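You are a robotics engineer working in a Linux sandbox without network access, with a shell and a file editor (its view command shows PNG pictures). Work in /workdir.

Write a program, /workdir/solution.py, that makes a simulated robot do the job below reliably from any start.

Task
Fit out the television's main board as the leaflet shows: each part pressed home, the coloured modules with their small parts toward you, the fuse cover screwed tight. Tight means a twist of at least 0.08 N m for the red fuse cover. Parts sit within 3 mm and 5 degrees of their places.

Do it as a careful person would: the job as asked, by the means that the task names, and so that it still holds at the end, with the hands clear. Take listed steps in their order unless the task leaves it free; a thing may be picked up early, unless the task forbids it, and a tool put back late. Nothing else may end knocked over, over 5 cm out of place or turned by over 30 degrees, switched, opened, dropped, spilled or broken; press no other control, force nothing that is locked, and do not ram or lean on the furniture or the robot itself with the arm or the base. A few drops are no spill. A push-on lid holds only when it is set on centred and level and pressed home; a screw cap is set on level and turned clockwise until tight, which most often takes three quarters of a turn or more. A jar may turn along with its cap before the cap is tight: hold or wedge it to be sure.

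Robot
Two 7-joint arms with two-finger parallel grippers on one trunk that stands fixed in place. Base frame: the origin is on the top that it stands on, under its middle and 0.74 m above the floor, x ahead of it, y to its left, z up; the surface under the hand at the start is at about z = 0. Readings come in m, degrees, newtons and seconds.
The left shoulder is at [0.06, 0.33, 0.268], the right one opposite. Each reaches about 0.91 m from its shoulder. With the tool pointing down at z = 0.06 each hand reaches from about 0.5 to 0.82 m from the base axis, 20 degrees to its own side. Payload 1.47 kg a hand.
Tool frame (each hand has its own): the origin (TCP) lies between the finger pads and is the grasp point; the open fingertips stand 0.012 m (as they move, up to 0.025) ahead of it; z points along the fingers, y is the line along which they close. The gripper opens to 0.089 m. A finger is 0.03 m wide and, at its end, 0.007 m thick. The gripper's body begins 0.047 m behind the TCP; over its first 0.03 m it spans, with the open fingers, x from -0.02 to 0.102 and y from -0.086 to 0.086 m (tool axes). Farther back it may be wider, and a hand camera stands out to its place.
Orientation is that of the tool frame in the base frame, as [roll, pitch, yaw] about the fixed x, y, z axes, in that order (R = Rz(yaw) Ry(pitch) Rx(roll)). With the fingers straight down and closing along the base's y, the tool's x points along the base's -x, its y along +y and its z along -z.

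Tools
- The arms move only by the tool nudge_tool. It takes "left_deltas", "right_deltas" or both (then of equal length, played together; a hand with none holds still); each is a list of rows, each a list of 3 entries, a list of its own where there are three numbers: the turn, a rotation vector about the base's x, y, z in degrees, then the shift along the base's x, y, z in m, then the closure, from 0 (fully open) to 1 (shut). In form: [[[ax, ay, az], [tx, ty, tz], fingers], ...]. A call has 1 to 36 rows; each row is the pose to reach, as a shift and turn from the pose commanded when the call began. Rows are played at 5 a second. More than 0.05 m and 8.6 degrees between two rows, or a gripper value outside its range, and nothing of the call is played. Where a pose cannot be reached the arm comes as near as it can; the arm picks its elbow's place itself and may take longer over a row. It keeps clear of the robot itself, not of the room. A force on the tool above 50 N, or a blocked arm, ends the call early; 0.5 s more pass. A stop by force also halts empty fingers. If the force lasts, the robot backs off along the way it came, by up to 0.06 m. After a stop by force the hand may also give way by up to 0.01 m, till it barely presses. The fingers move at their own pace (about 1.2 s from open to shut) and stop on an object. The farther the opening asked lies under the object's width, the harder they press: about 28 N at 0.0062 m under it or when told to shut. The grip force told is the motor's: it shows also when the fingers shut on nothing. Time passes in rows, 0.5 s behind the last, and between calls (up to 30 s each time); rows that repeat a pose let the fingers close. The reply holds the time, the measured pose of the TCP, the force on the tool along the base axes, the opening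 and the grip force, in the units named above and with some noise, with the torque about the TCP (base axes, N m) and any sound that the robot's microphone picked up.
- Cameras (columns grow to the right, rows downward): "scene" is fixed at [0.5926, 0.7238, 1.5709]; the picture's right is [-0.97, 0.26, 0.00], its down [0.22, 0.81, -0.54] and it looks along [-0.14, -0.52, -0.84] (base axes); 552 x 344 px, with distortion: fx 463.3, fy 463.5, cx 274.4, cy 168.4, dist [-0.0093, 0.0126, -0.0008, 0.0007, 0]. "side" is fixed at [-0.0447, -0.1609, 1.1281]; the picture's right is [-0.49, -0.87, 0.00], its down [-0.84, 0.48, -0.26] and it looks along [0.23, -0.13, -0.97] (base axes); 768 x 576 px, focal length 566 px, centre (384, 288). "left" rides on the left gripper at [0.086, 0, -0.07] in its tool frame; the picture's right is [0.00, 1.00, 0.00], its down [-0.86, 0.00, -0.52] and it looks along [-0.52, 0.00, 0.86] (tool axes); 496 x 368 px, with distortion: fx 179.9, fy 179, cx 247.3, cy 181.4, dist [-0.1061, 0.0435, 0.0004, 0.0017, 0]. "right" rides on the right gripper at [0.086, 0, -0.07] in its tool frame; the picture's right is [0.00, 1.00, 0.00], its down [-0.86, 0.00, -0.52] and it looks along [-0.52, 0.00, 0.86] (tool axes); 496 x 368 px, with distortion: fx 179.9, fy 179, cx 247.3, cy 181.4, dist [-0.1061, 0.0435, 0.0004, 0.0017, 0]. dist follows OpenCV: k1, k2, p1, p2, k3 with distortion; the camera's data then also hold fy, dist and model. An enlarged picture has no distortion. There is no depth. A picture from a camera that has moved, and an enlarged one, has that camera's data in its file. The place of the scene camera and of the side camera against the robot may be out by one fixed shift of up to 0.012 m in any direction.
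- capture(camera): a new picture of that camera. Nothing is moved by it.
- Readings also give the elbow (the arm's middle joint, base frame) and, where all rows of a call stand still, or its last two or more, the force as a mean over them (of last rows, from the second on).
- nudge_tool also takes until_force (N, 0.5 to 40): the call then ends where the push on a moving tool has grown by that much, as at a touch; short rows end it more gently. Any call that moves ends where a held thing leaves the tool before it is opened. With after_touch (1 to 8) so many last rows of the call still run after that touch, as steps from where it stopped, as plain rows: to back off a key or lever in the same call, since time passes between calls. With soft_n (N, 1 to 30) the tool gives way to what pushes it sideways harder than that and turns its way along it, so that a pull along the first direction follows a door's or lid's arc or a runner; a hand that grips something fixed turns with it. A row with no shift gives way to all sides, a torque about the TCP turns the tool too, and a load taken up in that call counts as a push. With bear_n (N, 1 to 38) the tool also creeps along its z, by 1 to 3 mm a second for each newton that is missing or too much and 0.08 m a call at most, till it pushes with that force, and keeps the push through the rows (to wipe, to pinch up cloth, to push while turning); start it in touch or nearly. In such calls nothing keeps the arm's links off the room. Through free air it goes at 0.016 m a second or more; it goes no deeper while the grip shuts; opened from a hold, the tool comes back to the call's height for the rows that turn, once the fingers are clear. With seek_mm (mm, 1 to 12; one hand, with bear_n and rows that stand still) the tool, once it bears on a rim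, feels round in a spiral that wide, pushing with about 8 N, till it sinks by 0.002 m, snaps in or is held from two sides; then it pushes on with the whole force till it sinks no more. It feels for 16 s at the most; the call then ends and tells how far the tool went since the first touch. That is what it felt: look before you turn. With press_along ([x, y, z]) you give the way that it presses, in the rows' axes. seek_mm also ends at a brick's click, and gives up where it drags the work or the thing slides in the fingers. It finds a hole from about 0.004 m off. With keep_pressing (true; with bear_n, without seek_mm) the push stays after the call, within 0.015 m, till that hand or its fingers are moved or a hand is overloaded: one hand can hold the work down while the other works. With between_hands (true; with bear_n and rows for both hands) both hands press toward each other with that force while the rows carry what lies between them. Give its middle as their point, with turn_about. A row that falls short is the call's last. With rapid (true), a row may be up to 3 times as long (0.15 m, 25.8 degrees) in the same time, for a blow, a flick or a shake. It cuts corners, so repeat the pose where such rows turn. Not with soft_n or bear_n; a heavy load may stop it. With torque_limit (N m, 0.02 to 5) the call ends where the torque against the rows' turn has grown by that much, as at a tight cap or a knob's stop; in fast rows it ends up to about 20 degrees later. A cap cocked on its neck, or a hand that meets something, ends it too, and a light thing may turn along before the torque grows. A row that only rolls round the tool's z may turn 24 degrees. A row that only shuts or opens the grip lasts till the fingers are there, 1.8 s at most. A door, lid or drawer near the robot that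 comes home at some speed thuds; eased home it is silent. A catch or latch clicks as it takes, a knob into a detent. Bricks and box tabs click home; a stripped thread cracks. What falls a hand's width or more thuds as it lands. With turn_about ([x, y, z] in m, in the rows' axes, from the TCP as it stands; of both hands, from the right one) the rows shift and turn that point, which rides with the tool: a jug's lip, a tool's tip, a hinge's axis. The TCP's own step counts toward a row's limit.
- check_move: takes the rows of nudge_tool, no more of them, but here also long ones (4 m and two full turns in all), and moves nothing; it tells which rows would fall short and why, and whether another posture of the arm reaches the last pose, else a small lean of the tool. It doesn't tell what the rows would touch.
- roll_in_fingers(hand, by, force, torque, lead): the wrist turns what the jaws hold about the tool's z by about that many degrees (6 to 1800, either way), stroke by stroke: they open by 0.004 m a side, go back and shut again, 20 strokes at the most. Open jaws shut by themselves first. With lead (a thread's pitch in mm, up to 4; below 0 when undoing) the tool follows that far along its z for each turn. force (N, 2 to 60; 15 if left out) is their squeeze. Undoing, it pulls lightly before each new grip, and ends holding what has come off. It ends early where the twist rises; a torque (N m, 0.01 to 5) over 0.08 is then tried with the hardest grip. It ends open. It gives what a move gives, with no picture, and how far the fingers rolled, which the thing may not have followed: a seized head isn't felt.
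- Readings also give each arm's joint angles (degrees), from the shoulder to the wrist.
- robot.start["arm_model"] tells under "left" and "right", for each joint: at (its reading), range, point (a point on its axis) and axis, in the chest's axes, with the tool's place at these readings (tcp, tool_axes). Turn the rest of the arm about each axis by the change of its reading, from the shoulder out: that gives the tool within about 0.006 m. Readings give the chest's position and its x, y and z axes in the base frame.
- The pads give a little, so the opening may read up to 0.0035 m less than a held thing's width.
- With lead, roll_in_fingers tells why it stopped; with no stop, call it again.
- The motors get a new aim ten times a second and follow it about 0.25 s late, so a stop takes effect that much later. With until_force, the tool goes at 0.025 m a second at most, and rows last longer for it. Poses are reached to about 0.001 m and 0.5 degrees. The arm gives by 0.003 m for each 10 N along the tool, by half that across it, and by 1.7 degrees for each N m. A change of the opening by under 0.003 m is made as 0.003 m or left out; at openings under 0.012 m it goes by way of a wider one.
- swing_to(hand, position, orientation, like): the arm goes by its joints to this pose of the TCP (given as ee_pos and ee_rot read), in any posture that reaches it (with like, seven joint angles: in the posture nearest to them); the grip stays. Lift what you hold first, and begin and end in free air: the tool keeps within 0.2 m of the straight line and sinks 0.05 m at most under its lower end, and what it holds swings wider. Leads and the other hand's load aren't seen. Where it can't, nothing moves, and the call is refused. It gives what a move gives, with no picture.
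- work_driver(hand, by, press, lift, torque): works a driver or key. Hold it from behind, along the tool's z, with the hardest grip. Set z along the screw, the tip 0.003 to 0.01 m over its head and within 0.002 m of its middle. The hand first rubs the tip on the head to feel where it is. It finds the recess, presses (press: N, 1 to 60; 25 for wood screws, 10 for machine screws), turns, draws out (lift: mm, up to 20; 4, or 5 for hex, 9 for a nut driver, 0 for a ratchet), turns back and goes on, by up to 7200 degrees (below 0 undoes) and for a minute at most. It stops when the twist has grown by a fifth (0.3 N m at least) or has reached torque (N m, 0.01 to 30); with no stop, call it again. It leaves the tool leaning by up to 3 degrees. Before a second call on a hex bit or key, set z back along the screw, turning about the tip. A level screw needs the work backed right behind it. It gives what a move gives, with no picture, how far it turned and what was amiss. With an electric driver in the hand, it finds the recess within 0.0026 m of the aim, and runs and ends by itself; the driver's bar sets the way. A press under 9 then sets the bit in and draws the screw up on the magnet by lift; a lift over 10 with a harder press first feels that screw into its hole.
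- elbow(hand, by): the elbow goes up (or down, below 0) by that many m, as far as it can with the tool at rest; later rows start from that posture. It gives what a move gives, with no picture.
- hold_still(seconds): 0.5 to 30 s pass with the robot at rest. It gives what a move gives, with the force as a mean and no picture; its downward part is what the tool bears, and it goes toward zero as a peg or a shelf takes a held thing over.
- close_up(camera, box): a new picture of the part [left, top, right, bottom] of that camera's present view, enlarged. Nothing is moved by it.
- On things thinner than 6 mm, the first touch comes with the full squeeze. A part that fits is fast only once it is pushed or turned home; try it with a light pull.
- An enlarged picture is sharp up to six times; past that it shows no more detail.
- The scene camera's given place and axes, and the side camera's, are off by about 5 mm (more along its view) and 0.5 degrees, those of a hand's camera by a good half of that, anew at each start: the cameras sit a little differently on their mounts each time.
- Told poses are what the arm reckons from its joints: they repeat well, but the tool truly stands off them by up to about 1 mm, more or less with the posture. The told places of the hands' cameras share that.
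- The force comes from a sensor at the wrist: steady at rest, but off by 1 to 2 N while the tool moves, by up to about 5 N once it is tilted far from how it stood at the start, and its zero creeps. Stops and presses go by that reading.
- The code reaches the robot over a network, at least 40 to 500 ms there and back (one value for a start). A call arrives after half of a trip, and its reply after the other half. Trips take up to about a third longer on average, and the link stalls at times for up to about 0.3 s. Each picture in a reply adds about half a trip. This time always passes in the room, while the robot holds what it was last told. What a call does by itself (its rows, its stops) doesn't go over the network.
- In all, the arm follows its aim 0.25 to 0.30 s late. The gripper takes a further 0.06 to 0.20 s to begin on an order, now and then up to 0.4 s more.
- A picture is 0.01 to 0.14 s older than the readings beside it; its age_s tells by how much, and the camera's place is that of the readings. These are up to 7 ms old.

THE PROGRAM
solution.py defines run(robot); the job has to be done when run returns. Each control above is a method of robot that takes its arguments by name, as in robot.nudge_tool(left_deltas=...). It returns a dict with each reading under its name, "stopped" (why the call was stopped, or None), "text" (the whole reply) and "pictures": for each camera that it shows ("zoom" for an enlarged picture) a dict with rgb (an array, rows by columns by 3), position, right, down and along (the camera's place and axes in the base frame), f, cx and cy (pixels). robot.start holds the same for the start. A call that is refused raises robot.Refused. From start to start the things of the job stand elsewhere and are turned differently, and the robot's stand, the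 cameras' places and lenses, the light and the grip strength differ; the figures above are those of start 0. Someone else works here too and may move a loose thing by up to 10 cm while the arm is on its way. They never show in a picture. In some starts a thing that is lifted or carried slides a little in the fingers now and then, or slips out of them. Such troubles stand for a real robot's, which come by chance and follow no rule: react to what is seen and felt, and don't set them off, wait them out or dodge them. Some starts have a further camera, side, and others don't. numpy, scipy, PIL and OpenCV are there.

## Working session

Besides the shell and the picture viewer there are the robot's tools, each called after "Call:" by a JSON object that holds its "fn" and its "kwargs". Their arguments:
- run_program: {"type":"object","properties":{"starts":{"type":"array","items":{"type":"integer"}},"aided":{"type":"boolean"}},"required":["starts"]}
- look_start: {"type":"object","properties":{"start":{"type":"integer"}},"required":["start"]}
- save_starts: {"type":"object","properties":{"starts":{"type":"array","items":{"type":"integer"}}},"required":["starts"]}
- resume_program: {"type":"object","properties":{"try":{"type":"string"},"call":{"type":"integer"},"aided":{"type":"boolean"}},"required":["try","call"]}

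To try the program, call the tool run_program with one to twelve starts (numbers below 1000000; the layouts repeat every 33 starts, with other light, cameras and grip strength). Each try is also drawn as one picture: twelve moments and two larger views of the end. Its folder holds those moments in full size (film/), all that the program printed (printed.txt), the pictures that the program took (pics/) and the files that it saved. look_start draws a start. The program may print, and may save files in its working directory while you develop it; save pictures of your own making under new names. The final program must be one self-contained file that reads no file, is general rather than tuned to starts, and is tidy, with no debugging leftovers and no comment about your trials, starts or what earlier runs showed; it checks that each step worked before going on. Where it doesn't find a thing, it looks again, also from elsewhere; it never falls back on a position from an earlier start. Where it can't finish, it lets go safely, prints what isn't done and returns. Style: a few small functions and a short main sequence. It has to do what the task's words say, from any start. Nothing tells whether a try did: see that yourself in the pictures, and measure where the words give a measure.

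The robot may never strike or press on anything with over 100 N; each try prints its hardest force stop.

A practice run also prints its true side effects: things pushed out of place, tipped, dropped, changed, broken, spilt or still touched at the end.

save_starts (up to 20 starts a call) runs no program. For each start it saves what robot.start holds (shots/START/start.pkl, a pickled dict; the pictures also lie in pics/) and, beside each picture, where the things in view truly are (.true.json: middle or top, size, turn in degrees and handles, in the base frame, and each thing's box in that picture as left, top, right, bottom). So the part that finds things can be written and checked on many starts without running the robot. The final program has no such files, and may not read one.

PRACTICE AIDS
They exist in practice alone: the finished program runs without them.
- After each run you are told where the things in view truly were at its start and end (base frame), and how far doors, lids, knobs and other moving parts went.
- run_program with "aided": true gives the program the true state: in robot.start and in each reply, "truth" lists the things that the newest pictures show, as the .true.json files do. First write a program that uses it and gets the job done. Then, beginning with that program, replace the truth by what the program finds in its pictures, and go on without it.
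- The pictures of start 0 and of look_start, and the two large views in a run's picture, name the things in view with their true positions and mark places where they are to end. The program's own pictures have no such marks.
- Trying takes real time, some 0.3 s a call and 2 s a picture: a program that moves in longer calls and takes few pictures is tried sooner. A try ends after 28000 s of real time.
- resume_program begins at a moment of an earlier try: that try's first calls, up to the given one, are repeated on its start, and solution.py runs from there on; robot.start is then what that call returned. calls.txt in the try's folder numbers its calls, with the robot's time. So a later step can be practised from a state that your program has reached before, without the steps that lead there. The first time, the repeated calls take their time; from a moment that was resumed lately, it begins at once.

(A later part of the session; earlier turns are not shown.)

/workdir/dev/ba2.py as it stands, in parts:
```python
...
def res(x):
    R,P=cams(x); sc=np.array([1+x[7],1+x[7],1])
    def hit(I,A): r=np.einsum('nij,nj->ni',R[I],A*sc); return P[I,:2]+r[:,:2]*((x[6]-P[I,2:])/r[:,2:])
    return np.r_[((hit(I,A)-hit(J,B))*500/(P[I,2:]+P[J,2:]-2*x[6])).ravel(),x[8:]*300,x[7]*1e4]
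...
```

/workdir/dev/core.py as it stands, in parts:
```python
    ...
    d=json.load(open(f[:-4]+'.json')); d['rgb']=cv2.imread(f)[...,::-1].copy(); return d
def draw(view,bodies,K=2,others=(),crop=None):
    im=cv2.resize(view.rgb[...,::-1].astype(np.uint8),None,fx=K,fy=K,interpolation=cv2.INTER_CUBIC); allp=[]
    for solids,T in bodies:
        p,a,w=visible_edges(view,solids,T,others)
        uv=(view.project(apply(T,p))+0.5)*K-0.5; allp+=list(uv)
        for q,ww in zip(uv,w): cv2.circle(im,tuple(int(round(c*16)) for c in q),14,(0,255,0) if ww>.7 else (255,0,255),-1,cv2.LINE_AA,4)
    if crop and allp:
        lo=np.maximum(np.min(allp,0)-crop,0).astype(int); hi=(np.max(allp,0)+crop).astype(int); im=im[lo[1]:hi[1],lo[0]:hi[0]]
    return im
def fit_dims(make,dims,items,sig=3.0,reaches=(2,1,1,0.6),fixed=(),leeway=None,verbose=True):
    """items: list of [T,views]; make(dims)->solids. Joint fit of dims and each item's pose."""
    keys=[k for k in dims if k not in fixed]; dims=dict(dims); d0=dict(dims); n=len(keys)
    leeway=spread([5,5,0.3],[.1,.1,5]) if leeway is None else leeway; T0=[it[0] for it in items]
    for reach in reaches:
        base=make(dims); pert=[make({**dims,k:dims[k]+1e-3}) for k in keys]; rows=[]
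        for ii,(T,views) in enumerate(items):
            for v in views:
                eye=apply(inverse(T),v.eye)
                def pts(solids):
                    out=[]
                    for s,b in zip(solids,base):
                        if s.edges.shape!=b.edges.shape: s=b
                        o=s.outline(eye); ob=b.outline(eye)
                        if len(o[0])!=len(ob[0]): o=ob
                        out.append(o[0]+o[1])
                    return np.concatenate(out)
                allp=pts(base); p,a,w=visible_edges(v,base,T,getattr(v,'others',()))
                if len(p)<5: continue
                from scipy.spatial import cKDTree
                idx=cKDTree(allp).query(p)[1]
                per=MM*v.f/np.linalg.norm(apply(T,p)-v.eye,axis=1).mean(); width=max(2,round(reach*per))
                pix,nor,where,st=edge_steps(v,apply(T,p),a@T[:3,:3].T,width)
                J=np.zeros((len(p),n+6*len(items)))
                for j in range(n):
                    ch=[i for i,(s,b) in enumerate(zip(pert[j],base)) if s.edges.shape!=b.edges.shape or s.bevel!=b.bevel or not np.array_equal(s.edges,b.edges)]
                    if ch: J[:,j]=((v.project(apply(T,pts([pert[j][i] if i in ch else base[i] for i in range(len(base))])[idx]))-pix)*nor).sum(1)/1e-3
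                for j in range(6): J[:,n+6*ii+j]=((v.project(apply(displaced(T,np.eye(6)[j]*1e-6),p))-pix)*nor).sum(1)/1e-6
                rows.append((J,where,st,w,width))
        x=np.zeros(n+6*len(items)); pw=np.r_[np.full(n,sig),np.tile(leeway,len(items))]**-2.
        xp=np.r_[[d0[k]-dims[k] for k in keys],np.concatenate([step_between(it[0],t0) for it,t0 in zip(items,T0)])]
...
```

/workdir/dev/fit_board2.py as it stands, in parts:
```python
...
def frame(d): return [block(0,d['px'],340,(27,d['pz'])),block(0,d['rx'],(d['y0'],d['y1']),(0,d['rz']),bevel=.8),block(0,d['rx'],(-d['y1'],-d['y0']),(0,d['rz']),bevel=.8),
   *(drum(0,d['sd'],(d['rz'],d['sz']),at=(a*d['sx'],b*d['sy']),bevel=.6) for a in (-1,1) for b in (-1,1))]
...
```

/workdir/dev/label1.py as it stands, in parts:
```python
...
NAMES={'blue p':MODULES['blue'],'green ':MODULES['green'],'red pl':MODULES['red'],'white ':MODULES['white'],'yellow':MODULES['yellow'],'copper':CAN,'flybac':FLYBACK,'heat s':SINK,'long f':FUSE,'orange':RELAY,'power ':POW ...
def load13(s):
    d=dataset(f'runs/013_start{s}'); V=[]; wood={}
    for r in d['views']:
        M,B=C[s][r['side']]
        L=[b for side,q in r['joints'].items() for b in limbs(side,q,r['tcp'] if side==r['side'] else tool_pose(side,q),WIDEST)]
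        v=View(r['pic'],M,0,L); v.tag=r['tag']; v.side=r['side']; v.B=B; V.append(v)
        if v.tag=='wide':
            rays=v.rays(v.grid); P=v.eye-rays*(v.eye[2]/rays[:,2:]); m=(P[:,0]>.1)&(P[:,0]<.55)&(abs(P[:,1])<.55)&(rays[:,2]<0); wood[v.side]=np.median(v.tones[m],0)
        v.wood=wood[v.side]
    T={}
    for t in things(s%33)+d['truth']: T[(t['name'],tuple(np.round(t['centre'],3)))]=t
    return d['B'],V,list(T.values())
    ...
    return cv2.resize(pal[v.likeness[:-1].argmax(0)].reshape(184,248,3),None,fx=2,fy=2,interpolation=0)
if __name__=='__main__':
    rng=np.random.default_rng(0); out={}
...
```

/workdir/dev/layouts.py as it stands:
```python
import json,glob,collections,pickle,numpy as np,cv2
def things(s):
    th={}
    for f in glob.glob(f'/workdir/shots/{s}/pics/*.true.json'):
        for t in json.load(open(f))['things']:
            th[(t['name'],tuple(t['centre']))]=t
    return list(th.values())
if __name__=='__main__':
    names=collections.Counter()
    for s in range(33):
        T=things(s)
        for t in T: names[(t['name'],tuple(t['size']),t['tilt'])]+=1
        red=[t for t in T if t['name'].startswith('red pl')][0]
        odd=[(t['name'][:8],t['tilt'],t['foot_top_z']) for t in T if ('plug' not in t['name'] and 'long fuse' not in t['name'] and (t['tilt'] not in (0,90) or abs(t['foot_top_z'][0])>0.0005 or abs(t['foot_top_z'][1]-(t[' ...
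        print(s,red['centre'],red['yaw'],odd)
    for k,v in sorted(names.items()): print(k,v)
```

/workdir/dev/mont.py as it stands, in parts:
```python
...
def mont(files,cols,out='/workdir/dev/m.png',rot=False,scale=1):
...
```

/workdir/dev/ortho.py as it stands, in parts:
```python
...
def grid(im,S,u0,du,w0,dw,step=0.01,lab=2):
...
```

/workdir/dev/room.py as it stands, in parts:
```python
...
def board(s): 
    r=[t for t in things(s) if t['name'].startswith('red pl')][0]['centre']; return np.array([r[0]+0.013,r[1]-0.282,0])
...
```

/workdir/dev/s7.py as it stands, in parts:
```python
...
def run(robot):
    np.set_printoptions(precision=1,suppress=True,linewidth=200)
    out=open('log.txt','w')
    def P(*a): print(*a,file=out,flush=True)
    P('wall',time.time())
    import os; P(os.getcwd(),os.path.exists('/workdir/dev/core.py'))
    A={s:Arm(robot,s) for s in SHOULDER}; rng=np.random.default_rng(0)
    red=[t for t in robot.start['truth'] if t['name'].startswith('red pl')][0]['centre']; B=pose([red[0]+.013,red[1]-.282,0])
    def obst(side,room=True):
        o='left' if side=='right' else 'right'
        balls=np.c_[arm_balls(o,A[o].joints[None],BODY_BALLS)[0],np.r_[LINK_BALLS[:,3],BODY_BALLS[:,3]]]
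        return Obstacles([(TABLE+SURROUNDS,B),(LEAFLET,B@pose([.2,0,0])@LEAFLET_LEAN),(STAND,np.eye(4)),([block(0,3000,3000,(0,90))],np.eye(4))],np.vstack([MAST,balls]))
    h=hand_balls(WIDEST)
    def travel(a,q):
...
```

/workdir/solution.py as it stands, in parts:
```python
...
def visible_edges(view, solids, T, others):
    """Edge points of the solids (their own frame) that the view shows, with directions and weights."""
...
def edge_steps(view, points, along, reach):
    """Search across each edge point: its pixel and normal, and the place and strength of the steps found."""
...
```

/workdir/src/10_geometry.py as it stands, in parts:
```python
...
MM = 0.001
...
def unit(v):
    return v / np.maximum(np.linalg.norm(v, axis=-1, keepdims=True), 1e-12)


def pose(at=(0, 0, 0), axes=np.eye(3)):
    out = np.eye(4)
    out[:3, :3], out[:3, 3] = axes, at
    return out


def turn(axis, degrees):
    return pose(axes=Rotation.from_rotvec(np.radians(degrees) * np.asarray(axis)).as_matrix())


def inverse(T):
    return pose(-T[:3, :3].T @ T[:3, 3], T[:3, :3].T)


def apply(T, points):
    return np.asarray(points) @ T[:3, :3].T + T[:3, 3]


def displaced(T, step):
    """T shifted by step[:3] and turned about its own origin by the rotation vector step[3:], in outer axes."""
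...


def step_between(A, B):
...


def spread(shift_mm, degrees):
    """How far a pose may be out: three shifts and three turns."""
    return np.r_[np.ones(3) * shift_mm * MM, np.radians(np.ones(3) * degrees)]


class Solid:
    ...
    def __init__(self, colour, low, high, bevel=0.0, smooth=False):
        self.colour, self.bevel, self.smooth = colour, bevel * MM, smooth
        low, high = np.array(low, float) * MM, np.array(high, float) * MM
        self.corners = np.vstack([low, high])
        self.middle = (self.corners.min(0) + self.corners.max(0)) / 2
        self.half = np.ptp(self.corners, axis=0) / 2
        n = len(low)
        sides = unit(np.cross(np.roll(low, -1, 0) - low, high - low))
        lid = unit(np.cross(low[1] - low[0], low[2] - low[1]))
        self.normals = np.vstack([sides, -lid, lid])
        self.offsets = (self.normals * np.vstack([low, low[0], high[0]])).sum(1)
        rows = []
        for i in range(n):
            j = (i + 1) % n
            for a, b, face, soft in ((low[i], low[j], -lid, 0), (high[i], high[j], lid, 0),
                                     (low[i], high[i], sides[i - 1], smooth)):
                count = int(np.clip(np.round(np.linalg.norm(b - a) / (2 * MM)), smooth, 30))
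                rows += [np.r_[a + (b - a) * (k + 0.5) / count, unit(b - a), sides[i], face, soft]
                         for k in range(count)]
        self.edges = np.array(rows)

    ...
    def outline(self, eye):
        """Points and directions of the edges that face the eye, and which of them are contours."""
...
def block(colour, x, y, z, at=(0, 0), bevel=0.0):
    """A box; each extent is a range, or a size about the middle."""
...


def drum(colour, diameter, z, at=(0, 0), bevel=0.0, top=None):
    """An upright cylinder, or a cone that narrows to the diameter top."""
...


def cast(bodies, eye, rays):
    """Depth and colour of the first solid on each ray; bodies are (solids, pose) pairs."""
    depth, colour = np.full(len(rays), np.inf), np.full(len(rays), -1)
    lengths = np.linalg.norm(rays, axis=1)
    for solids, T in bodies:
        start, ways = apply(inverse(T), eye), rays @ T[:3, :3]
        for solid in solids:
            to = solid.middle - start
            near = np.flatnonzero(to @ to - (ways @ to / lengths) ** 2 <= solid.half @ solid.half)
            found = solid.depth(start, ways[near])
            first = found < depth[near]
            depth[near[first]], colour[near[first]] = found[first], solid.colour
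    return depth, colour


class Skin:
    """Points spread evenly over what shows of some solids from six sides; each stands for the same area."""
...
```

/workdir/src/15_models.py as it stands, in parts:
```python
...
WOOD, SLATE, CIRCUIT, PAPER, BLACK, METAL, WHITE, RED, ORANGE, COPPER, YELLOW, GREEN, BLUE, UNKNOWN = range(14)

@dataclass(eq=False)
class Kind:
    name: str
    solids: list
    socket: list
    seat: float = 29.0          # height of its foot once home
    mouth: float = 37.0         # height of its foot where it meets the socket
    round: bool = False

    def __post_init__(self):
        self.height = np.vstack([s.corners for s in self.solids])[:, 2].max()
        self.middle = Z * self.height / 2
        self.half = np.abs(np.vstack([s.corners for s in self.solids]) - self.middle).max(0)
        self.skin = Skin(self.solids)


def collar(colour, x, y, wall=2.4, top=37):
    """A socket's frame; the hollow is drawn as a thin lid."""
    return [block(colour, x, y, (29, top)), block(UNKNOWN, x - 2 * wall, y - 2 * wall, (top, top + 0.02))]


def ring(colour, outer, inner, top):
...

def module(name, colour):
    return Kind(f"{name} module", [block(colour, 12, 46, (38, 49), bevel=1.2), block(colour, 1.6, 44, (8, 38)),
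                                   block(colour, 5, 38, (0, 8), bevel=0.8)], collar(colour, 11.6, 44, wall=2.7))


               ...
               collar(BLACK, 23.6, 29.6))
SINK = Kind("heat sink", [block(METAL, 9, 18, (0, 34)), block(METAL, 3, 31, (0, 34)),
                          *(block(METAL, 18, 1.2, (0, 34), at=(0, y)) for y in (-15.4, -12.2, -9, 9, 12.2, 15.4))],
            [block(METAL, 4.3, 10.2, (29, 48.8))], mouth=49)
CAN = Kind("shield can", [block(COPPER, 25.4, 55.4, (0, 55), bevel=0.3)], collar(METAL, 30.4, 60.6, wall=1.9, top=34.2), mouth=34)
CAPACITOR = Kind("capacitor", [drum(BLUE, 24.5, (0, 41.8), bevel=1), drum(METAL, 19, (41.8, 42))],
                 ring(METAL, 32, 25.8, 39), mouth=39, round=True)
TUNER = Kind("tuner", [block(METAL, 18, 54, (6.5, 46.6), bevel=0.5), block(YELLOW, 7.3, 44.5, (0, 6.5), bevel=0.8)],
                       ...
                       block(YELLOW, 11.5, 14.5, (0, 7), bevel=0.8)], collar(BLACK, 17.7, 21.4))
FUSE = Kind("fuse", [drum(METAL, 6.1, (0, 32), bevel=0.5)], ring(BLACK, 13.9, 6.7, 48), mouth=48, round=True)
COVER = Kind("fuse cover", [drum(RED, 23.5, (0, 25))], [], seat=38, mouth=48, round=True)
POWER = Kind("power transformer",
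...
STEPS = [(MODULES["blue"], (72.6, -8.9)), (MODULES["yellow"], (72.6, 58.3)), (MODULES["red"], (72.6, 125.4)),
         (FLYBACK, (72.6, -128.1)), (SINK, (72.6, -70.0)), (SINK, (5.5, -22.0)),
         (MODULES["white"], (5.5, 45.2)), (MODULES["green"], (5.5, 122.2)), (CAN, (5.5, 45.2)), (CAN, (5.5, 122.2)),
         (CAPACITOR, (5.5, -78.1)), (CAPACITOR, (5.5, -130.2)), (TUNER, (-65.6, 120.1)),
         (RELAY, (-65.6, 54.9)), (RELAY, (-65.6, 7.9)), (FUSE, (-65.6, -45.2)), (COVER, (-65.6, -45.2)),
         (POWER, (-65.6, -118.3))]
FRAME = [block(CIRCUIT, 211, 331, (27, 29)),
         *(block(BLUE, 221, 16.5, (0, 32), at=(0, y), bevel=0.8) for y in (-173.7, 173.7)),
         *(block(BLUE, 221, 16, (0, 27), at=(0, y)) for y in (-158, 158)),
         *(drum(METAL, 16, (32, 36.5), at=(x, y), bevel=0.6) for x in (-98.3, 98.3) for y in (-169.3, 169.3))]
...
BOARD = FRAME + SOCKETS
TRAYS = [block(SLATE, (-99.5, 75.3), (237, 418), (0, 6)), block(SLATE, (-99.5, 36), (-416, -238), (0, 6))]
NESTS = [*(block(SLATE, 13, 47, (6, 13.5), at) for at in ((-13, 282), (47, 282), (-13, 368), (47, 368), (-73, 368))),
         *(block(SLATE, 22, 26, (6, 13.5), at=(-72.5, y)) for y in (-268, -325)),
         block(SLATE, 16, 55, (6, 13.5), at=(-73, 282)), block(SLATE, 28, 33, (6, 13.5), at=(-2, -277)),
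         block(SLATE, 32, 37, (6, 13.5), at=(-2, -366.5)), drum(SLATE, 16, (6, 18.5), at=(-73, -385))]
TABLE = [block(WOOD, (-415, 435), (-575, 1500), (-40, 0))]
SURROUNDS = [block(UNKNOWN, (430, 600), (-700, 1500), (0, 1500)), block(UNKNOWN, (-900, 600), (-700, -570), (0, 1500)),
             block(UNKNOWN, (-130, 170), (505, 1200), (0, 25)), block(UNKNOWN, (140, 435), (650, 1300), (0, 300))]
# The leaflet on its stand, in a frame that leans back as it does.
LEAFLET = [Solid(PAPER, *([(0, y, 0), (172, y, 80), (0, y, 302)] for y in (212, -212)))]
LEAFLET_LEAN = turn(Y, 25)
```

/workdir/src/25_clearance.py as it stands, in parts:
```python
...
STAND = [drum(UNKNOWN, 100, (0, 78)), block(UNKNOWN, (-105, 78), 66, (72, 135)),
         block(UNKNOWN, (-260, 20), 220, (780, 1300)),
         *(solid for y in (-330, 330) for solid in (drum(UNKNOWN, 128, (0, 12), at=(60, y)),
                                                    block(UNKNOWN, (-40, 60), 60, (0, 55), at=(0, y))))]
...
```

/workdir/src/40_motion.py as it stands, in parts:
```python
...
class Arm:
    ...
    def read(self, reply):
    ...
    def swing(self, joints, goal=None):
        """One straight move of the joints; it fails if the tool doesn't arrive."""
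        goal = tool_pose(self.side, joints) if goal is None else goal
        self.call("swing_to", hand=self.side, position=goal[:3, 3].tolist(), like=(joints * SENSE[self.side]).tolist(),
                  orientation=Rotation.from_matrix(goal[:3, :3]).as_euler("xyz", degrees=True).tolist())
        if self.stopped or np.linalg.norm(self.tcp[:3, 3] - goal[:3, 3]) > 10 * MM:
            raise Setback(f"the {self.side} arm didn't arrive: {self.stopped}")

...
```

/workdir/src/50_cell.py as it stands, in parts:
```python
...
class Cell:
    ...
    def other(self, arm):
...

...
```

View /workdir/dev/m.png

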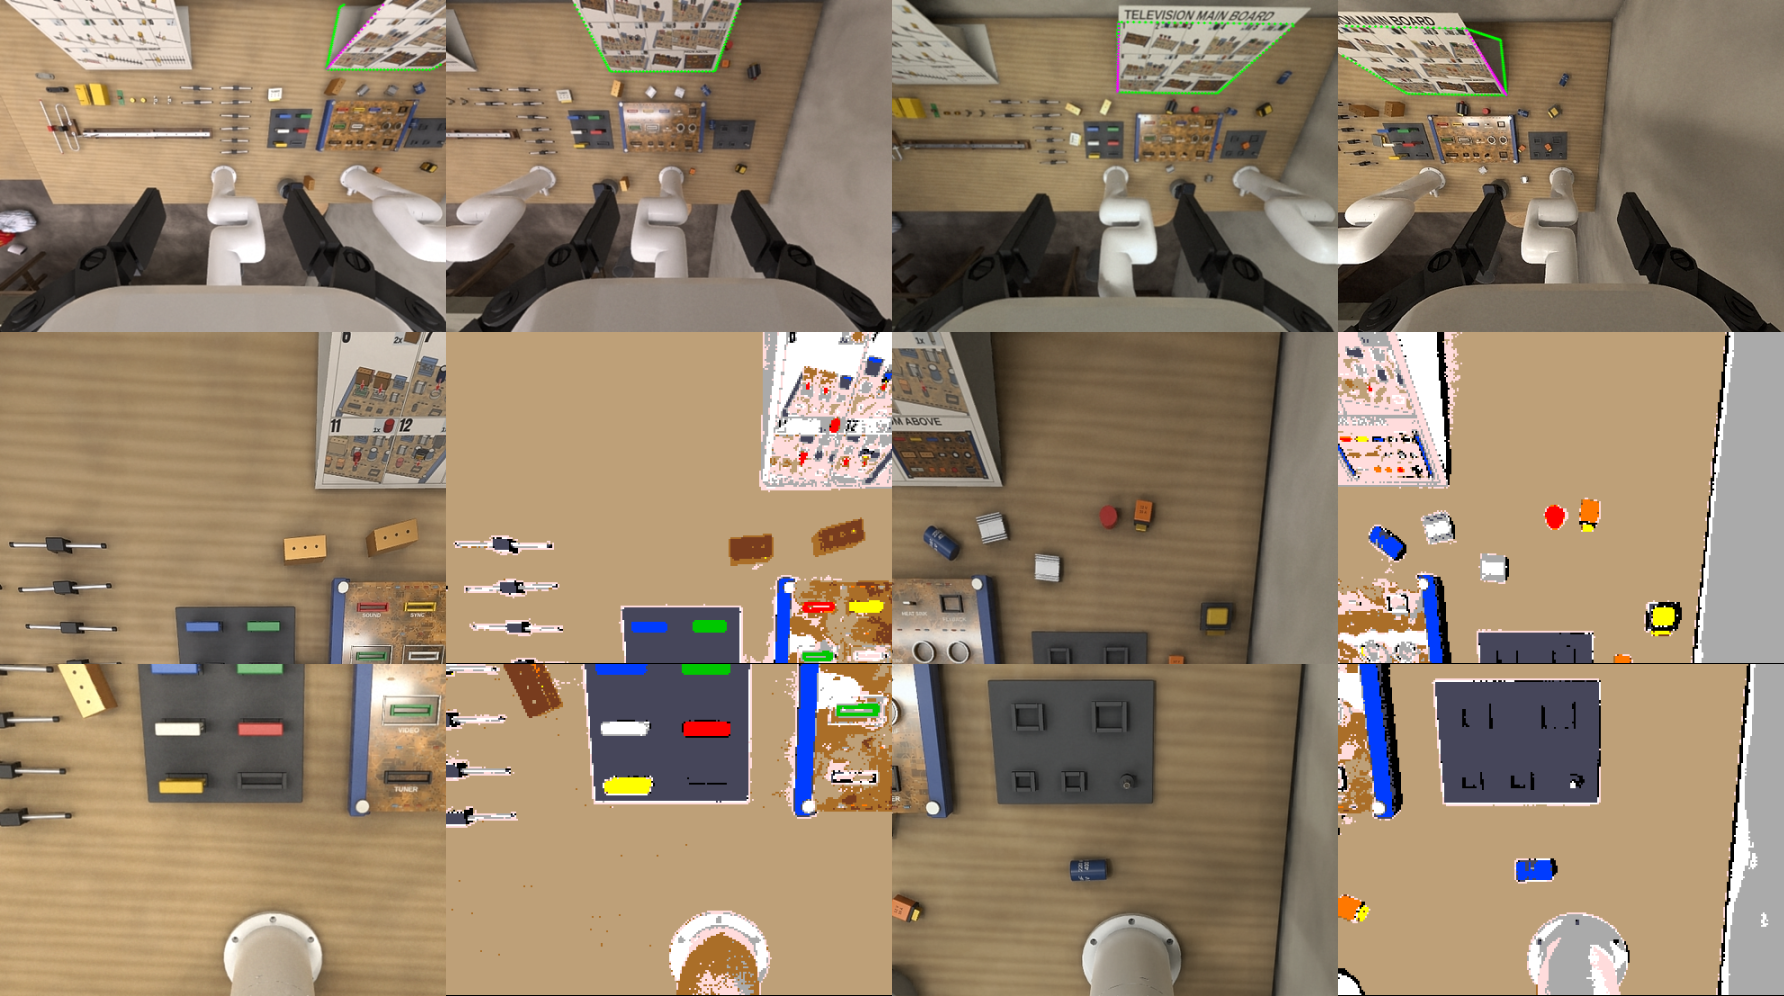

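```bash
cd /workdir && python3 - <<'E'
p='src/10_geometry.py'; s=open(p).read()
s=s.replace('''def spread(shift_mm, degrees):
    """How far a pose may be out: three shifts and three turns."""
    return np.r_[np.ones(3) * shift_mm * MM, np.radians(np.ones(3) * degrees)]
''','''def spread(shift_mm, degrees, axes=np.eye(3)):
    """How far a pose may be out: a column for each of three shifts along the axes and three turns about them."""
    return np.kron(np.eye(2), axes) * (np.r_[np.ones(3) * shift_mm * MM, np.radians(np.ones(3) * degrees)] + 1e-6)


def angle(a, b):
    """Degrees between unit vectors."""
    return np.degrees(np.arccos(np.clip((a * b).sum(-1), -1, 1)))


def lattice(xs, ys, zs=(0.0,)):
    return np.array(list(itertools.product(xs, ys, zs)))
''')
s=s.replace('''def cast(bodies''','''def paint(solid):
    """A patch of colour that has no edges to match."""
    solid.edges = np.empty((0, 13))
    return solid


def cast(bodies''')
s=s.replace("self.edges = np.array(rows)","self.edges = np.reshape(rows, (-1, 13))")
open(p,'w').write(s)

p='src/15_models.py'; s=open(p).read()
a=s.index('@dataclass'); b=s.index('def collar(')
s=s[:a]+'''@dataclass(eq=False)
class Kind:
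    name: str
    solids: list
    socket: list
    marks: tuple = ()           # details that tell its ends apart
    seat: float = 29.0          # height of its foot once home
    mouth: float = 37.0         # height of its foot where it first meets the board's fittings
    ways: int = 2               # how many ways round it may go in

    def __post_init__(self):
        corners = np.vstack([solid.corners for solid in self.solids])
        self.middle = Z * corners[:, 2].max() / 2
        self.half = np.abs(corners - self.middle).max(0)
        self.hull = block(UNKNOWN, *(2 * self.half[:2] / MM), (0, 2 * self.half[2] / MM))
        self.skin = Skin(self.solids)
        self.round = self.ways > 2
        self.spins = np.array([turn(Z, 360 * way / self.ways) for way in range(self.ways)])


'''+s[b:]
s=s.replace('''block(colour, 5, 38, (0, 8), bevel=0.8)], collar(colour, 11.6, 44, wall=2.7))''','''block(colour, 5, 38, (0, 8), bevel=0.8), small_parts],
                collar(colour, 11.6, 44, wall=2.7), ways=1)''').replace('''def module(name, colour):
''','''def module(name, colour):
    small_parts = paint(block(UNKNOWN, (-0.9, -0.8), 42, (9, 37)))
''')
s=s.replace('''SINK = Kind("heat sink", [block(METAL, 9, 18, (0, 34)), block(METAL, 3, 31, (0, 34)),''','''SINK = Kind("heat sink", [block(METAL, 9, 18, (0, 34)), paint(block(METAL, 3, 31, (0, 34))),''')
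s=s.replace("(29, 48.8))], mouth=49)","(29, 48.8))], marks=(block(UNKNOWN, 6.4, 12.4, (-0.05, 0)),), mouth=49)")
s=s.replace(''', collar(METAL, 30.4, 60.6, wall=1.9, top=34.2), mouth=34)''',''', collar(METAL, 30.4, 60.6, wall=1.9, top=34.2),
           marks=tuple(drum(BLACK, 3.6, (55, 55.05), at=(0, y)) for y in (-13.8, 0, 13.8)), mouth=79)''')
s=s.replace("round=True","ways=12").replace("[drum(METAL, 6.1, (0, 32), bevel=0.5)]","[drum(WHITE, 6.1, (0, 32), bevel=0.5)]")
s=s.replace("[], seat=38, mouth=48","[], marks=(drum(UNKNOWN, 15, (-0.05, 0)),), seat=38, mouth=62")
s=s.replace("([(0, y, 0), (172, y, 80), (0, y, 302)] for y in (212, -212))","([(0, y, 0), (168, y, 91), (0, y, 302)] for y in (210, -210))").replace("turn(Y, 25)","turn(Y, 28.5)")
open(p,'w').write(s)
E
cat > src/30_vision.py <<'E'
# ---------------------------------------------------------------- pictures

def sample(image, pixels):
    return cv2.remap(image, pixels.astype(np.float32), None, cv2.INTER_LINEAR, borderMode=cv2.BORDER_REPLICATE)


class View:
    """An enlarged (so undistorted) picture, the pose of its camera and the robot's limbs that may be in it."""

    def __init__(self, picture, mount, wood, limbs):
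        axes = Rotation.from_matrix(np.column_stack([picture[k] for k in ("right", "down", "along")]))
        self.told = pose(picture["position"], axes.as_matrix())
        self.pose, self.wood, self.limbs = self.told @ mount, wood, limbs
        self.f, self.centre = picture["f"], np.array([picture["cx"], picture["cy"]])
        self.rgb = picture["rgb"].astype(np.float32)
        self.size = np.array(self.rgb.shape[1::-1])
        self.columns, self.rows = self.size // 2        # of the grid on which colours are judged
        self.grid = np.stack(np.meshgrid(np.arange(self.columns), np.arange(self.rows)), -1) * 2 + 0.5

    @property
    def eye(self):
        return self.pose[:3, 3]

    @cached_property
    def slopes(self):
        level = cv2.GaussianBlur(np.log(self.rgb + 25), (0, 0), 0.8)
        return [cv2.Scharr(level, -1, *order, scale=1 / 32) for order in ((1, 0), (0, 1))]

    @cached_property
    def tones(self):
        """Brightness, red against green and green against blue on the grid, as logarithms."""
        return np.log(sample(self.rgb, self.grid).reshape(-1, 3) + 10) @ [[1 / 3, 1, 0], [1 / 3, -1, 1], [1 / 3, 0, -1]]

    @cached_property
    def likeness(self):
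        """How well each colour suits each point of the grid: 0 for the best one, down to -4."""
        tones = (self.tones - self.wood).T.astype(np.float32, order="C")

        def chance(shade):
            off = sum(((tone - mean) / width) ** 2 for tone, mean, width in zip(tones, shade, shade[3:]))
            return (1 + off / 7) ** -5 / math.prod(shade[3:])

        chances = np.array([sum(map(chance, shades)) / len(shades) for shades in PALETTE.values()])
        return np.vstack([np.log(chances / chances.max(0) + 0.02), np.full_like(tones[0], -0.7)])

    def project(self, points):
        local = apply(inverse(self.pose), points)
        return local[..., :2] / np.maximum(local[..., 2:], 1e-6) * self.f + self.centre

    def rays(self):
        flat = (self.grid.reshape(-1, 2) - self.centre) / self.f
        return np.c_[flat, np.ones(len(flat))] @ self.pose[:3, :3].T

    def shows(self, points, border):
        pixels = self.project(points)
        return ((pixels > border) & (pixels < self.size - 1 - border)).all(-1)


class Sight:
    """A view, the depth that the known bodies have in it and how well they explain its colours."""

    def __init__(self, view, bodies):
        self.view, self.rays = view, view.rays()
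        self.depth, self.colour = np.full(len(self.rays), 10.0), np.full(len(self.rays), UNKNOWN)
        self.add(view.limbs + bodies)

    def add(self, bodies):
        depth, colour = cast(bodies, self.view.eye, self.rays)
        self.colour, self.depth = np.where(depth < self.depth, colour, self.colour), np.minimum(depth, self.depth)
        self.__dict__.pop("explained", None)

    @cached_property
    def explained(self):
        colours = self.colour.astype(np.uint8).reshape(self.view.rows, -1)
        borders = cv2.morphologyEx(colours, cv2.MORPH_GRADIENT, np.ones((3, 3), np.uint8)).ravel() > 0
        like = np.take_along_axis(self.view.likeness, self.colour[None], 0)[0]
        return np.where(borders, np.maximum(like, -0.7), like)

    def spots(self, points):
        """The grid's index for points in the camera's axes (x, y, z first), and whether they are in plain view."""
        view, depth = self.view, np.maximum(points[2], 1e-3)
        column, row = (((points[k] / depth * view.f + view.centre[k] + 0.5) / 2).astype(np.int32) for k in (0, 1))
        inside = (column > 1) & (column < view.columns - 2) & (row > 1) & (row < view.rows - 2)
        index = (row * view.columns + column) * inside
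        return index, inside & (depth < self.depth[index] + 3 * MM)

    def sees(self, points):
        return self.spots(apply(inverse(self.view.pose), points).T)[1]

    def judge(self, skin, poses):
        """For each pose: how much better than the known bodies the skin explains the view, and its area in view."""
        local = (inverse(self.view.pose) @ poses)[:, :3].astype(np.float32)
        points = np.c_[skin.points, np.ones(len(skin.points))].T.astype(np.float32)
        index, seen = self.spots(local.transpose(1, 0, 2) @ points)
        to_eye = -unit(np.einsum("nij,ni->nj", local[:, :, :3], local[:, :, 3]))
        mirrors = (skin.colours == METAL) & (poses[:, 2, :3] @ skin.normals.T < 0.5)
        area = np.maximum(to_eye @ skin.normals.T, 0) * (seen & ~mirrors) * skin.area / MM ** 2
        return np.array([(area * (self.view.likeness[skin.colours, index] - self.explained[index])).sum(1), area.sum(1)])


class Edges:
    """A model's edge points that a sight shows, and the steps in the picture within so many mm across them."""

    def __init__(self, sight, solids, T, reach, body=()):
        view = self.view = sight.view
        eye = apply(inverse(T), view.eye)
        point, inset, along, contour = (np.concatenate(a) for a in zip(*(solid.outline(eye) for solid in solids)))
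        keep = np.flatnonzero(sight.sees(apply(T, point)))
        depth, _ = cast([([*solids, *body], np.eye(4))], eye, point[keep] - eye)
        keep = keep[(1 - depth) * np.linalg.norm(point[keep] - eye, axis=1) < 0.3 * MM]
        self.points, self.weight = (point + inset)[keep], np.where(contour[keep], 1.0, 0.5)
        if len(keep):
            self.width = max(2, round(reach * MM * view.f / np.linalg.norm(self.points - eye, axis=1).mean()))
            self.search(apply(T, self.points), along[keep] @ T[:3, :3].T)

    def search(self, points, along):
        self.pixels = self.view.project(points)
        tangent = unit(self.view.project(points + along * 0.1 * MM) - self.pixels)
        self.normal = tangent[:, ::-1] * [1, -1]
        offsets = np.arange(-self.width - 1, self.width + 2)
        lines = self.pixels[:, None] + offsets[:, None] * self.normal[:, None]
        du, dv = (sum(sample(image, lines + k * tangent[:, None]) for k in (-2, 0, 2)) / 3 for image in self.view.slopes)
        across, lengthwise = (((du * way[:, :1, None] + dv * way[:, 1:, None]) ** 2).sum(2)
                              for way in (self.normal, tangent))
        step = np.sqrt(np.maximum(across - 3 * lengthwise, 0))
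        before, here, after = step[:, :-2], step[:, 1:-1], step[:, 2:]
        peak = (here > before) & (here >= after)
        self.where = offsets[1:-1] + peak * 0.5 * (before - after) / np.minimum(before - 2 * here + after, -1e-9)
        self.strength = peak * here ** 2 / (here ** 2 + 0.03 ** 2)

    def pull(self, T, narrow):
        """The normal equations that draw the pose to the nearest steps, and how much of the edges has one."""
        view, world, sigma = self.view, apply(T, self.points), max(0.7, narrow * self.width)
        now = view.project(world)
        miss = self.where - ((now - self.pixels) * self.normal).sum(1, keepdims=True)
        share = self.strength * np.exp(-0.5 * (miss / sigma) ** 2)
        support = share.sum(1)
        miss = (share * miss).sum(1) / (support + 1e-9)
        trust = self.weight * support / (support + 0.15) / (2 * sigma) ** 2
        gradient = np.c_[self.normal * view.f, -(self.normal * (now - view.centre)).sum(1)] @ view.pose[:3, :3].T
        gradient /= (world - view.eye) @ view.pose[:3, 2:3]
        jacobian = np.c_[gradient, np.cross(world - T[:3, 3], gradient)]
        return jacobian.T @ (jacobian * trust[:, None]), jacobian.T @ (miss * trust), self.weight @ share.max(1)


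def edges_in(sights, *model):
    return [edges for sight in sights if len((edges := Edges(sight, *model)).points)]


def align(solids, T, sights, leeway, reaches=(3, 1.5, 0.8)):
    """Move a model onto the edges in the sights; returns its pose and the share of its edges that was found."""
    prior, stiffness = T, np.linalg.inv(leeway @ leeway.T)
    for reach in reaches:
        groups = edges_in(sights, solids, T, reach)
        if not groups:
            return T, 0.0
        for narrow in (0.6, 0.45, 0.35, 0.3, 0.3):
            matrix, pull, found = map(sum, zip(*(edges.pull(T, narrow) for edges in groups)))
            T = displaced(T, np.linalg.solve(matrix + stiffness, pull + stiffness @ step_between(T, prior)))
    return T, found / (sum(edges.weight.sum() for edges in groups) + 3)


def solve_mount(views, seen, board):
    """The camera's mount and the board's pose that best explain where each view has seen the board."""
    marks = lattice((-0.09, 0, 0.09), (-0.16, -0.05, 0.05, 0.16), (0.034,))
    leeway = np.r_[spread(3, 0.3).diagonal(), spread([50, 50, 0.5], [0.05, 0.05, 5]).diagonal()]

    def bearings(camera, T):
        return unit(apply(inverse(camera) @ T, marks))

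    def misses(x):
        mount, T = displaced(np.eye(4), x[:6]), displaced(board, x[6:])
        errors = [bearings(view.told @ mount, T) - bearings(view.pose, where) for view, where in zip(views, seen)]
        return np.r_[np.ravel(errors) / 0.003, x / leeway]

    x = least_squares(misses, np.zeros(12), x_scale=leeway).x
    return displaced(np.eye(4), x[:6]), displaced(board, x[6:])
E
cat > src/35_search.py <<'E'
# ---------------------------------------------------------------- finding things

RNG = np.random.default_rng(0)
UPRIGHT, LYING, UPSIDE_DOWN = [np.eye(4)], [turn(Y, 90), turn(Y, -90), turn(X, 90)], [turn(X, 180)]
QUARTER_TURNS = [pose(axes=axes) for axes in Rotation.create_group("O").as_matrix().round()]
BENCH_SKIN, BOARD_SKIN, LEAFLET_SKIN = Skin(FRAME + TRAYS, 1500), Skin(BOARD, 9000), Skin(LEAFLET, 600)


def judge(skin, poses, sights):
    return sum(sight.judge(skin, poses) for sight in sights)


def climb(skin, poses, sights, leeway, keeps=(32, 20, 14, 10, 8, 8, 6, 6)):
    """Shake the best of the poses, ever more gently, toward the colours in the sights; the best come first."""
    gains = np.concatenate([judge(skin, poses[k:k + 400], sights)[0] for k in range(0, len(poses), 400)])
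    for stage, keep in enumerate(keeps):
        trials = np.repeat(poses[np.argsort(-gains)[:keep]], 14, axis=0)
        steps = RNG.normal(size=(len(trials), 6)) @ leeway.T * 0.78 ** stage
        steps[::14] = 0
        turns = Rotation.from_rotvec(steps[:, 3:]).as_matrix()
        arms = trials[:, :3, :3] @ skin.points.mean(0)
        trials[:, :3, 3] += steps[:, :3] + arms - np.einsum("nij,nj->ni", turns, arms)
        trials[:, :3, :3] = turns @ trials[:, :3, :3]
        gains = judge(skin, trials, sights)[0].reshape(-1, 14)
        poses, gains = trials[gains.argmax(1) + np.arange(0, len(trials), 14)], gains.max(1)
    return poses[np.argsort(-gains)]


def resting(kind, feet, rests, step=15):
    """The poses in which a part rests over points of the floor, at every so many degrees of heading."""
    ways = [pose(np.abs(rest[2, :3]) @ kind.half * Z) @ turn(Z, yaw) @ rest @ pose(-kind.middle)
            for rest in rests for yaw in range(0, 360, step)]
    return np.concatenate([pose(foot) @ np.array(ways) for foot in feet])


def floor_under(bodies, points):
    """The points dropped onto the bodies, and the colour that each lands on."""
    eye = np.array([0.3, -0.1, 100.0])
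    rays = points * [1, 1, 0] - eye
    depth, colour = cast(bodies, eye, rays)
    return eye + rays * np.minimum(depth, 2)[:, None], colour


def hot_spots(kind, floor, sights, count):
    """The points of the floor over which the sights show most of the part's colours."""
    size, heat = 2 * np.prod(kind.half) ** (1 / 3), np.zeros(len(floor))
    colours = [colour for colour in PALETTE if np.mean(kind.skin.colours == colour) > 0.2]
    for sight in sights:
        view = sight.view
        width = max(2, round(0.35 * size * view.f / np.median(sight.depth)))
        gain = cv2.blur((view.likeness[colours].max(0) - sight.explained).reshape(view.rows, -1), (width, width))
        index, seen = sight.spots(apply(inverse(view.pose), floor + 0.7 * size * Z).T)
        heat += seen * np.maximum(gain.ravel()[index], -0.3)
    found = []
    while len(found) < count and heat.max() > 0.3:
        found.append(floor[heat.argmax()])
        heat[np.linalg.norm(floor - found[-1], axis=1) < 30 * MM] = 0
    return found


def pick_out(wanted, floor, sights):
    """Find the wanted kinds (a list with repeats) over the floor's points, the plainest first: (kind, pose) pairs."""
    candidates, found = [], []
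    for kind in dict.fromkeys(wanted):
        for foot in hot_spots(kind, floor, sights, wanted.count(kind) + 1):
            near = [sight for sight in sights if sight.view.shows(foot, -40)]
            poses = resting(kind, [foot], UPRIGHT + LYING + UPSIDE_DOWN)
            candidates.append((kind, climb(kind.skin, poses, near, spread([6, 6, 1], [0, 0, 12]))[:1], near))
    while candidates:
        verdicts = [judge(kind.skin, poses, near)[:, 0] for kind, poses, near in candidates]
        best = int(np.argmax([gain - 0.5 * area for gain, area in verdicts]))
        (kind, poses, near), (gain, area) = candidates.pop(best), verdicts[best]
        if gain > 0.7 * area + 40 and wanted.count(kind) > [each for each, _ in found].count(kind):
            T, support = align(kind.solids, poses[0], near, spread([3, 3, 1], [3, 3, 6]), (4, 2))
            if support > 0.25:
                found.append((kind, T))
                for sight in near:
                    sight.add([(kind.solids, T)])
    return found


def twins(kind, T):
    """The distinct poses in which the part would fill about the same space."""
    found = []
    for twist in sorted(QUARTER_TURNS, key=lambda twist: -twist.trace()):
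        same = any(np.allclose(other[:3, 2], twist[:3, 2]) if kind.round else
                   np.isclose(other @ kind.spins, twist).all((1, 2)).any() for other in found)
        if not same and np.abs(np.abs(twist[:3, :3]) @ kind.half - kind.half).max() < 2.5 * MM:
            found.append(twist)
    return [T @ pose(kind.middle) @ twist @ pose(-kind.middle) for twist in found]


def merit(kind, T, support, sights):
    """How well a pose fits: by the share of its edges that was found, by its colours and by its marks."""
    gain, area = judge(kind.skin, T[None], sights)[:, 0]
    marks = edges_in(sights, kind.marks, T, 1.0, kind.solids) if kind.marks else []
    shown = sum(edges.pull(T, 0.6)[2] - 0.3 * edges.weight.sum() for edges in marks)
    return (4 * support + gain / (0.5 * area + len(sights) * 2 * np.prod(kind.half / MM) ** (2 / 3))
            + 2 * shown / (sum(edges.weight.sum() for edges in marks) + 8))


def pinpoint(kind, guesses, sights, tumbled=False):
    """The pose of a part in close sights, from guesses at it, and the share of its edges that was found."""
    if tumbled:
        middle = apply(guesses[0], kind.middle)
        guesses = np.array([pose(middle, axes) @ pose(-kind.middle) for axes in Rotation.random(600, RNG).as_matrix()])
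    leeway = spread(6, 15) if tumbled else spread([6, 6, 3], [4, 4, 12])
    poses = climb(kind.skin, guesses, sights, leeway, keeps=(60, 40, 24, 16, 12, 10, 8, 8, 6))

    def best_of(starts):
        fits = [align(kind.solids, T, sights, spread(4, 8)) for T in starts]
        return max(fits, key=lambda fit: merit(kind, *fit, sights))

    T, support = best_of(twins(kind, best_of([*poses[:4], guesses[0]])[0]))
    if kind.round:
        level = unit(np.cross(T[:3, 2], Z if abs(T[2, 2]) < 0.95 else X))
        T = pose(T[:3, 3], np.column_stack([np.cross(level, T[:3, 2]), level, T[:3, 2]]))
    return T, support


def find_board(sights):
    """The board with its trays, anywhere before the robot."""
    headings = np.array([turn(Z, yaw) for yaw in range(-24, 25, 8)])
    poses = np.concatenate([pose(at) @ headings for at in lattice(np.arange(0.15, 0.6, 0.025), np.arange(-0.6, 0.5, 0.025))])
    T = climb(BENCH_SKIN, poses, sights, spread([10, 10, 0], [0, 0, 3]), keeps=(8, 6, 4, 3, 2, 2, 2, 2, 1))[0]
    return align(BOARD + TRAYS, T, sights, spread([8, 8, 0], [0, 0, 2]), (8, 4))


def find_leaflet(board, sights):
    """The leaflet behind the board, in its own leaning frame."""
    places = lattice(np.arange(0.1, 0.35, 0.03), np.arange(-0.3, 0.31, 0.03))
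    T = climb(LEAFLET_SKIN, np.array([board @ pose(at) @ LEAFLET_LEAN for at in places]), sights,
              spread([10, 10, 0], [0, 0, 3]), keeps=(8, 6, 4, 3, 2, 2))[0]
    return max((align(LEAFLET, pose(back * board[:3, 0]) @ T, sights, spread([20, 20, 0], [0, 0, 5]), (20, 10, 5, 3))
                for back in np.arange(-0.12, 0.121, 0.02)), key=lambda fit: fit[1])
E
python3 - <<'E'
p='/workdir/dev/core.py'; s=open(p).read()
s=s.replace("def draw(view,bodies,K=2,others=(),crop=None):\n","def draw(view,bodies,K=2,others=(),crop=None):\n    sight=Sight(view,list(others))\n")
s=s.replace("p,a,w=visible_edges(view,solids,T,others)","e=Edges(sight,solids,T,1); p,w=e.points,e.weight")
s=s.replace("p,a,w=visible_edges(v,base,T,getattr(v,'others',()))","v.sight=getattr(v,'sight',None) or Sight(v,list(getattr(v,'others',()))); e=Edges(v.sight,base,T,reach); p,w=e.points,e.weight")
s=s.replace("per=MM*v.f/np.linalg.norm(apply(T,p)-v.eye,axis=1).mean(); width=max(2,round(reach*per))\n                pix,nor,where,st=edge_steps(v,apply(T,p),a@T[:3,:3].T,width)","width,pix,nor,where,st=e.width,e.pixels,e.normal,e.where,e.strength")
s=s.replace("if leeway is None else leeway;","if leeway is None else leeway; leeway=leeway.diagonal();")
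open(p,'w').write(s)
p='/workdir/dev/label1.py'; s=open(p).read()
s=s.replace("rays=v.rays(v.grid)","rays=v.rays()"); s=s[:s.index("if __name__")]
open(p,'w').write(s)
E
cat > dev/label2.py <<'E'
from label1 import *
INV=[k for k,_ in STEPS]
def survey13(s):
    B0,V,T=load13(s); t0=time.time()
    B,sb=find_board([Sight(v,[(STAND,np.eye(4)),([block(WOOD,4000,4000,(-40,0))],np.eye(4))]) for v in V if v.tag=='wide'])
    line='B %s %.2f'%((B-B0)[:2,3]*1e3,sb); B=B0
    fix=[(STAND,np.eye(4)),(TABLE+SURROUNDS+TRAYS+NESTS+BOARD,B)]
    L,sl=find_leaflet(B,[Sight(v,fix) for v in V if v.tag in('wide',)]); fix.append((LEAFLET,L)); line+=' L %s %.2f'%(((inverse(B)@L)[:2,3]*1e3).round(),sl)
    S=[Sight(v,fix) for v in V if v.tag=='survey']
    F,col=floor_under([fix[0],(TABLE+SURROUNDS+TRAYS+FRAME,B),fix[2]],apply(B,lattice(np.arange(-.41,.43,.006),np.arange(-.57,.62,.006)))); F=F[(col==WOOD)|(col==SLATE)]
    t1=time.time(); found=[]; wanted=list(INV); used=set()
    for rnd in range(4):
        new=pick_out(wanted,F,S); found+=new
        for k,_ in new: wanted.remove(k)
        if not new or not wanted: break
    for t in T:
        k=NAMES[t['name'][:6]]; ds=[(np.linalg.norm(apply(P,k.middle)-t['centre'])*1e3,i) for i,(kk,P) in enumerate(found) if kk is k]
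        d,i=min(ds,default=(999,-1)); tilt=np.degrees(np.arccos(np.clip(found[i][1][2,2],-1,1)))
        if d<15: used.add(i)
        if d>6 or abs(tilt-t['tilt'])>30 and k is not CAN and 'plug' not in t['name']: line+=' %s %.0fmm %.0f/%d'%(t['name'][:6],d,tilt,t['tilt'])
    print(s,len(found),'%.1f %.1f'%(t1-t0,time.time()-t1),line,'| extra',[k.name for i,(k,P) in enumerate(found) if i not in used],flush=True)
    return (L@inverse(LEAFLET_LEAN),[(k.name,P) for k,P in found]),draw([v for v in V if v.tag=='bench'][s%2],[(k.solids,P) for k,P in found]+[fix[-1]],K=1)
if __name__=='__main__':
    from multiprocessing import Pool
    R=Pool(2).map(survey13,list(C),1)
    pickle.dump({s:r[0] for s,r in zip(C,R)},open('dev/found13.pkl','wb')); mont([r[1] for r in R],4,scale=1)
E
export OMP_NUM_THREADS=1 OPENBLAS_NUM_THREADS=1; time python3 dev/label2.py
```

```text
2 17 1.2 3.0 B [0.4  2.25] 0.54 L [205.   4.] 0.81 long f 999mm 4/0 yellow 8mm 175/0 white  168mm 92/0 tuner  171mm 4/90 orange 9mm 4/90 | extra ['white module', 'fuse cover', 'heat sink', 'tuner']
0 18 1.3 3.0 B [1.66 2.91] 0.50 L [224.   2.] 0.80 white  153mm 86/0 tuner  149mm 6/90 orange 10mm 5/90 | extra ['heat sink', 'fuse cover', 'white module', 'tuner']
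3 18 1.1 2.3 B [-1.73  1.64] 0.48 L [153. -52.] 0.74 power  7mm 86/90 heat s 7mm 91/90 heat s 8mm 90/90 | extra ['fuse cover', 'fuse']
6 17 1.2 2.7 B [-1.04  3.66] 0.54 L [221.  25.] 0.74 long f 301mm 90/0 yellow 999mm 90/0 white  635mm 2/0 heat s 310mm 89/90 | extra ['heat sink', 'fuse cover', 'white module', 'heat sink', 'fuse']
8 18 1.2 2.5 B [ 1.77 -0.27] 0.46 L [215. -38.] 0.80 yellow 6mm 174/0 orange 10mm 3/90 | extra ['fuse cover', 'fuse']
9 17 1.3 2.5 B [-1.56  0.64] 0.52 L [189.  55.] 0.67 long f 850mm 89/0 red pl 6mm 175/0 white  93mm 92/0 tuner  87mm 3/90 heat s 212mm 90/90 | extra ['heat sink', 'white module', 'fuse cover', 'tuner', 'fuse']
15 18 1.2 2.5 B [1.   1.66] 0.48 L [224.   1.] 0.70 long f 493mm 89/0 white  96mm 174/0 tuner  103mm 3/0 smooth 11mm 178/90 | extra ['fuse cover', 'fuse', 'heat sink', 'white module', 'tuner']
18 17 1.2 2.6 B [2.21 0.34] 0.49 L [210.  -6.] 0.80 long f 762mm 90/0 white  296mm 92/0 heat s 296mm 96/90 | extra ['white module', 'fuse cover', 'heat sink', 'fuse']
21 18 1.1 2.7 B [0.32 2.36] 0.48 L [211. -18.] 0.68 orange 11mm 3/90 | extra ['fuse cover', 'fuse']
24 18 1.2 2.6 B [-1.87 -0.12] 0.46 L [216. -58.] 0.71 long f 779mm 178/0 yellow 7mm 174/0 orange 5mm 4/104 | extra ['fuse cover', 'heat sink', 'fuse']
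25 16 1.1 2.6 B [-0.1   0.67] 0.54 L [212.  79.] 0.81 long f 770mm 90/0 red pl 11mm 177/0 yellow 999mm 90/0 white  999mm 90/0 | extra ['fuse cover', 'heat sink', 'fuse']
27 16 1.2 2.7 B [0.91 2.15] 0.51 L [224.   1.] 0.73 long f 999mm 1/0 yellow 999mm 1/0 white  678mm 4/0 tuner  7mm 94/91 | extra ['heat sink', 'fuse cover', 'white module']
real	0m26.361s
user	0m49.489s
sys	0m0.824s
```

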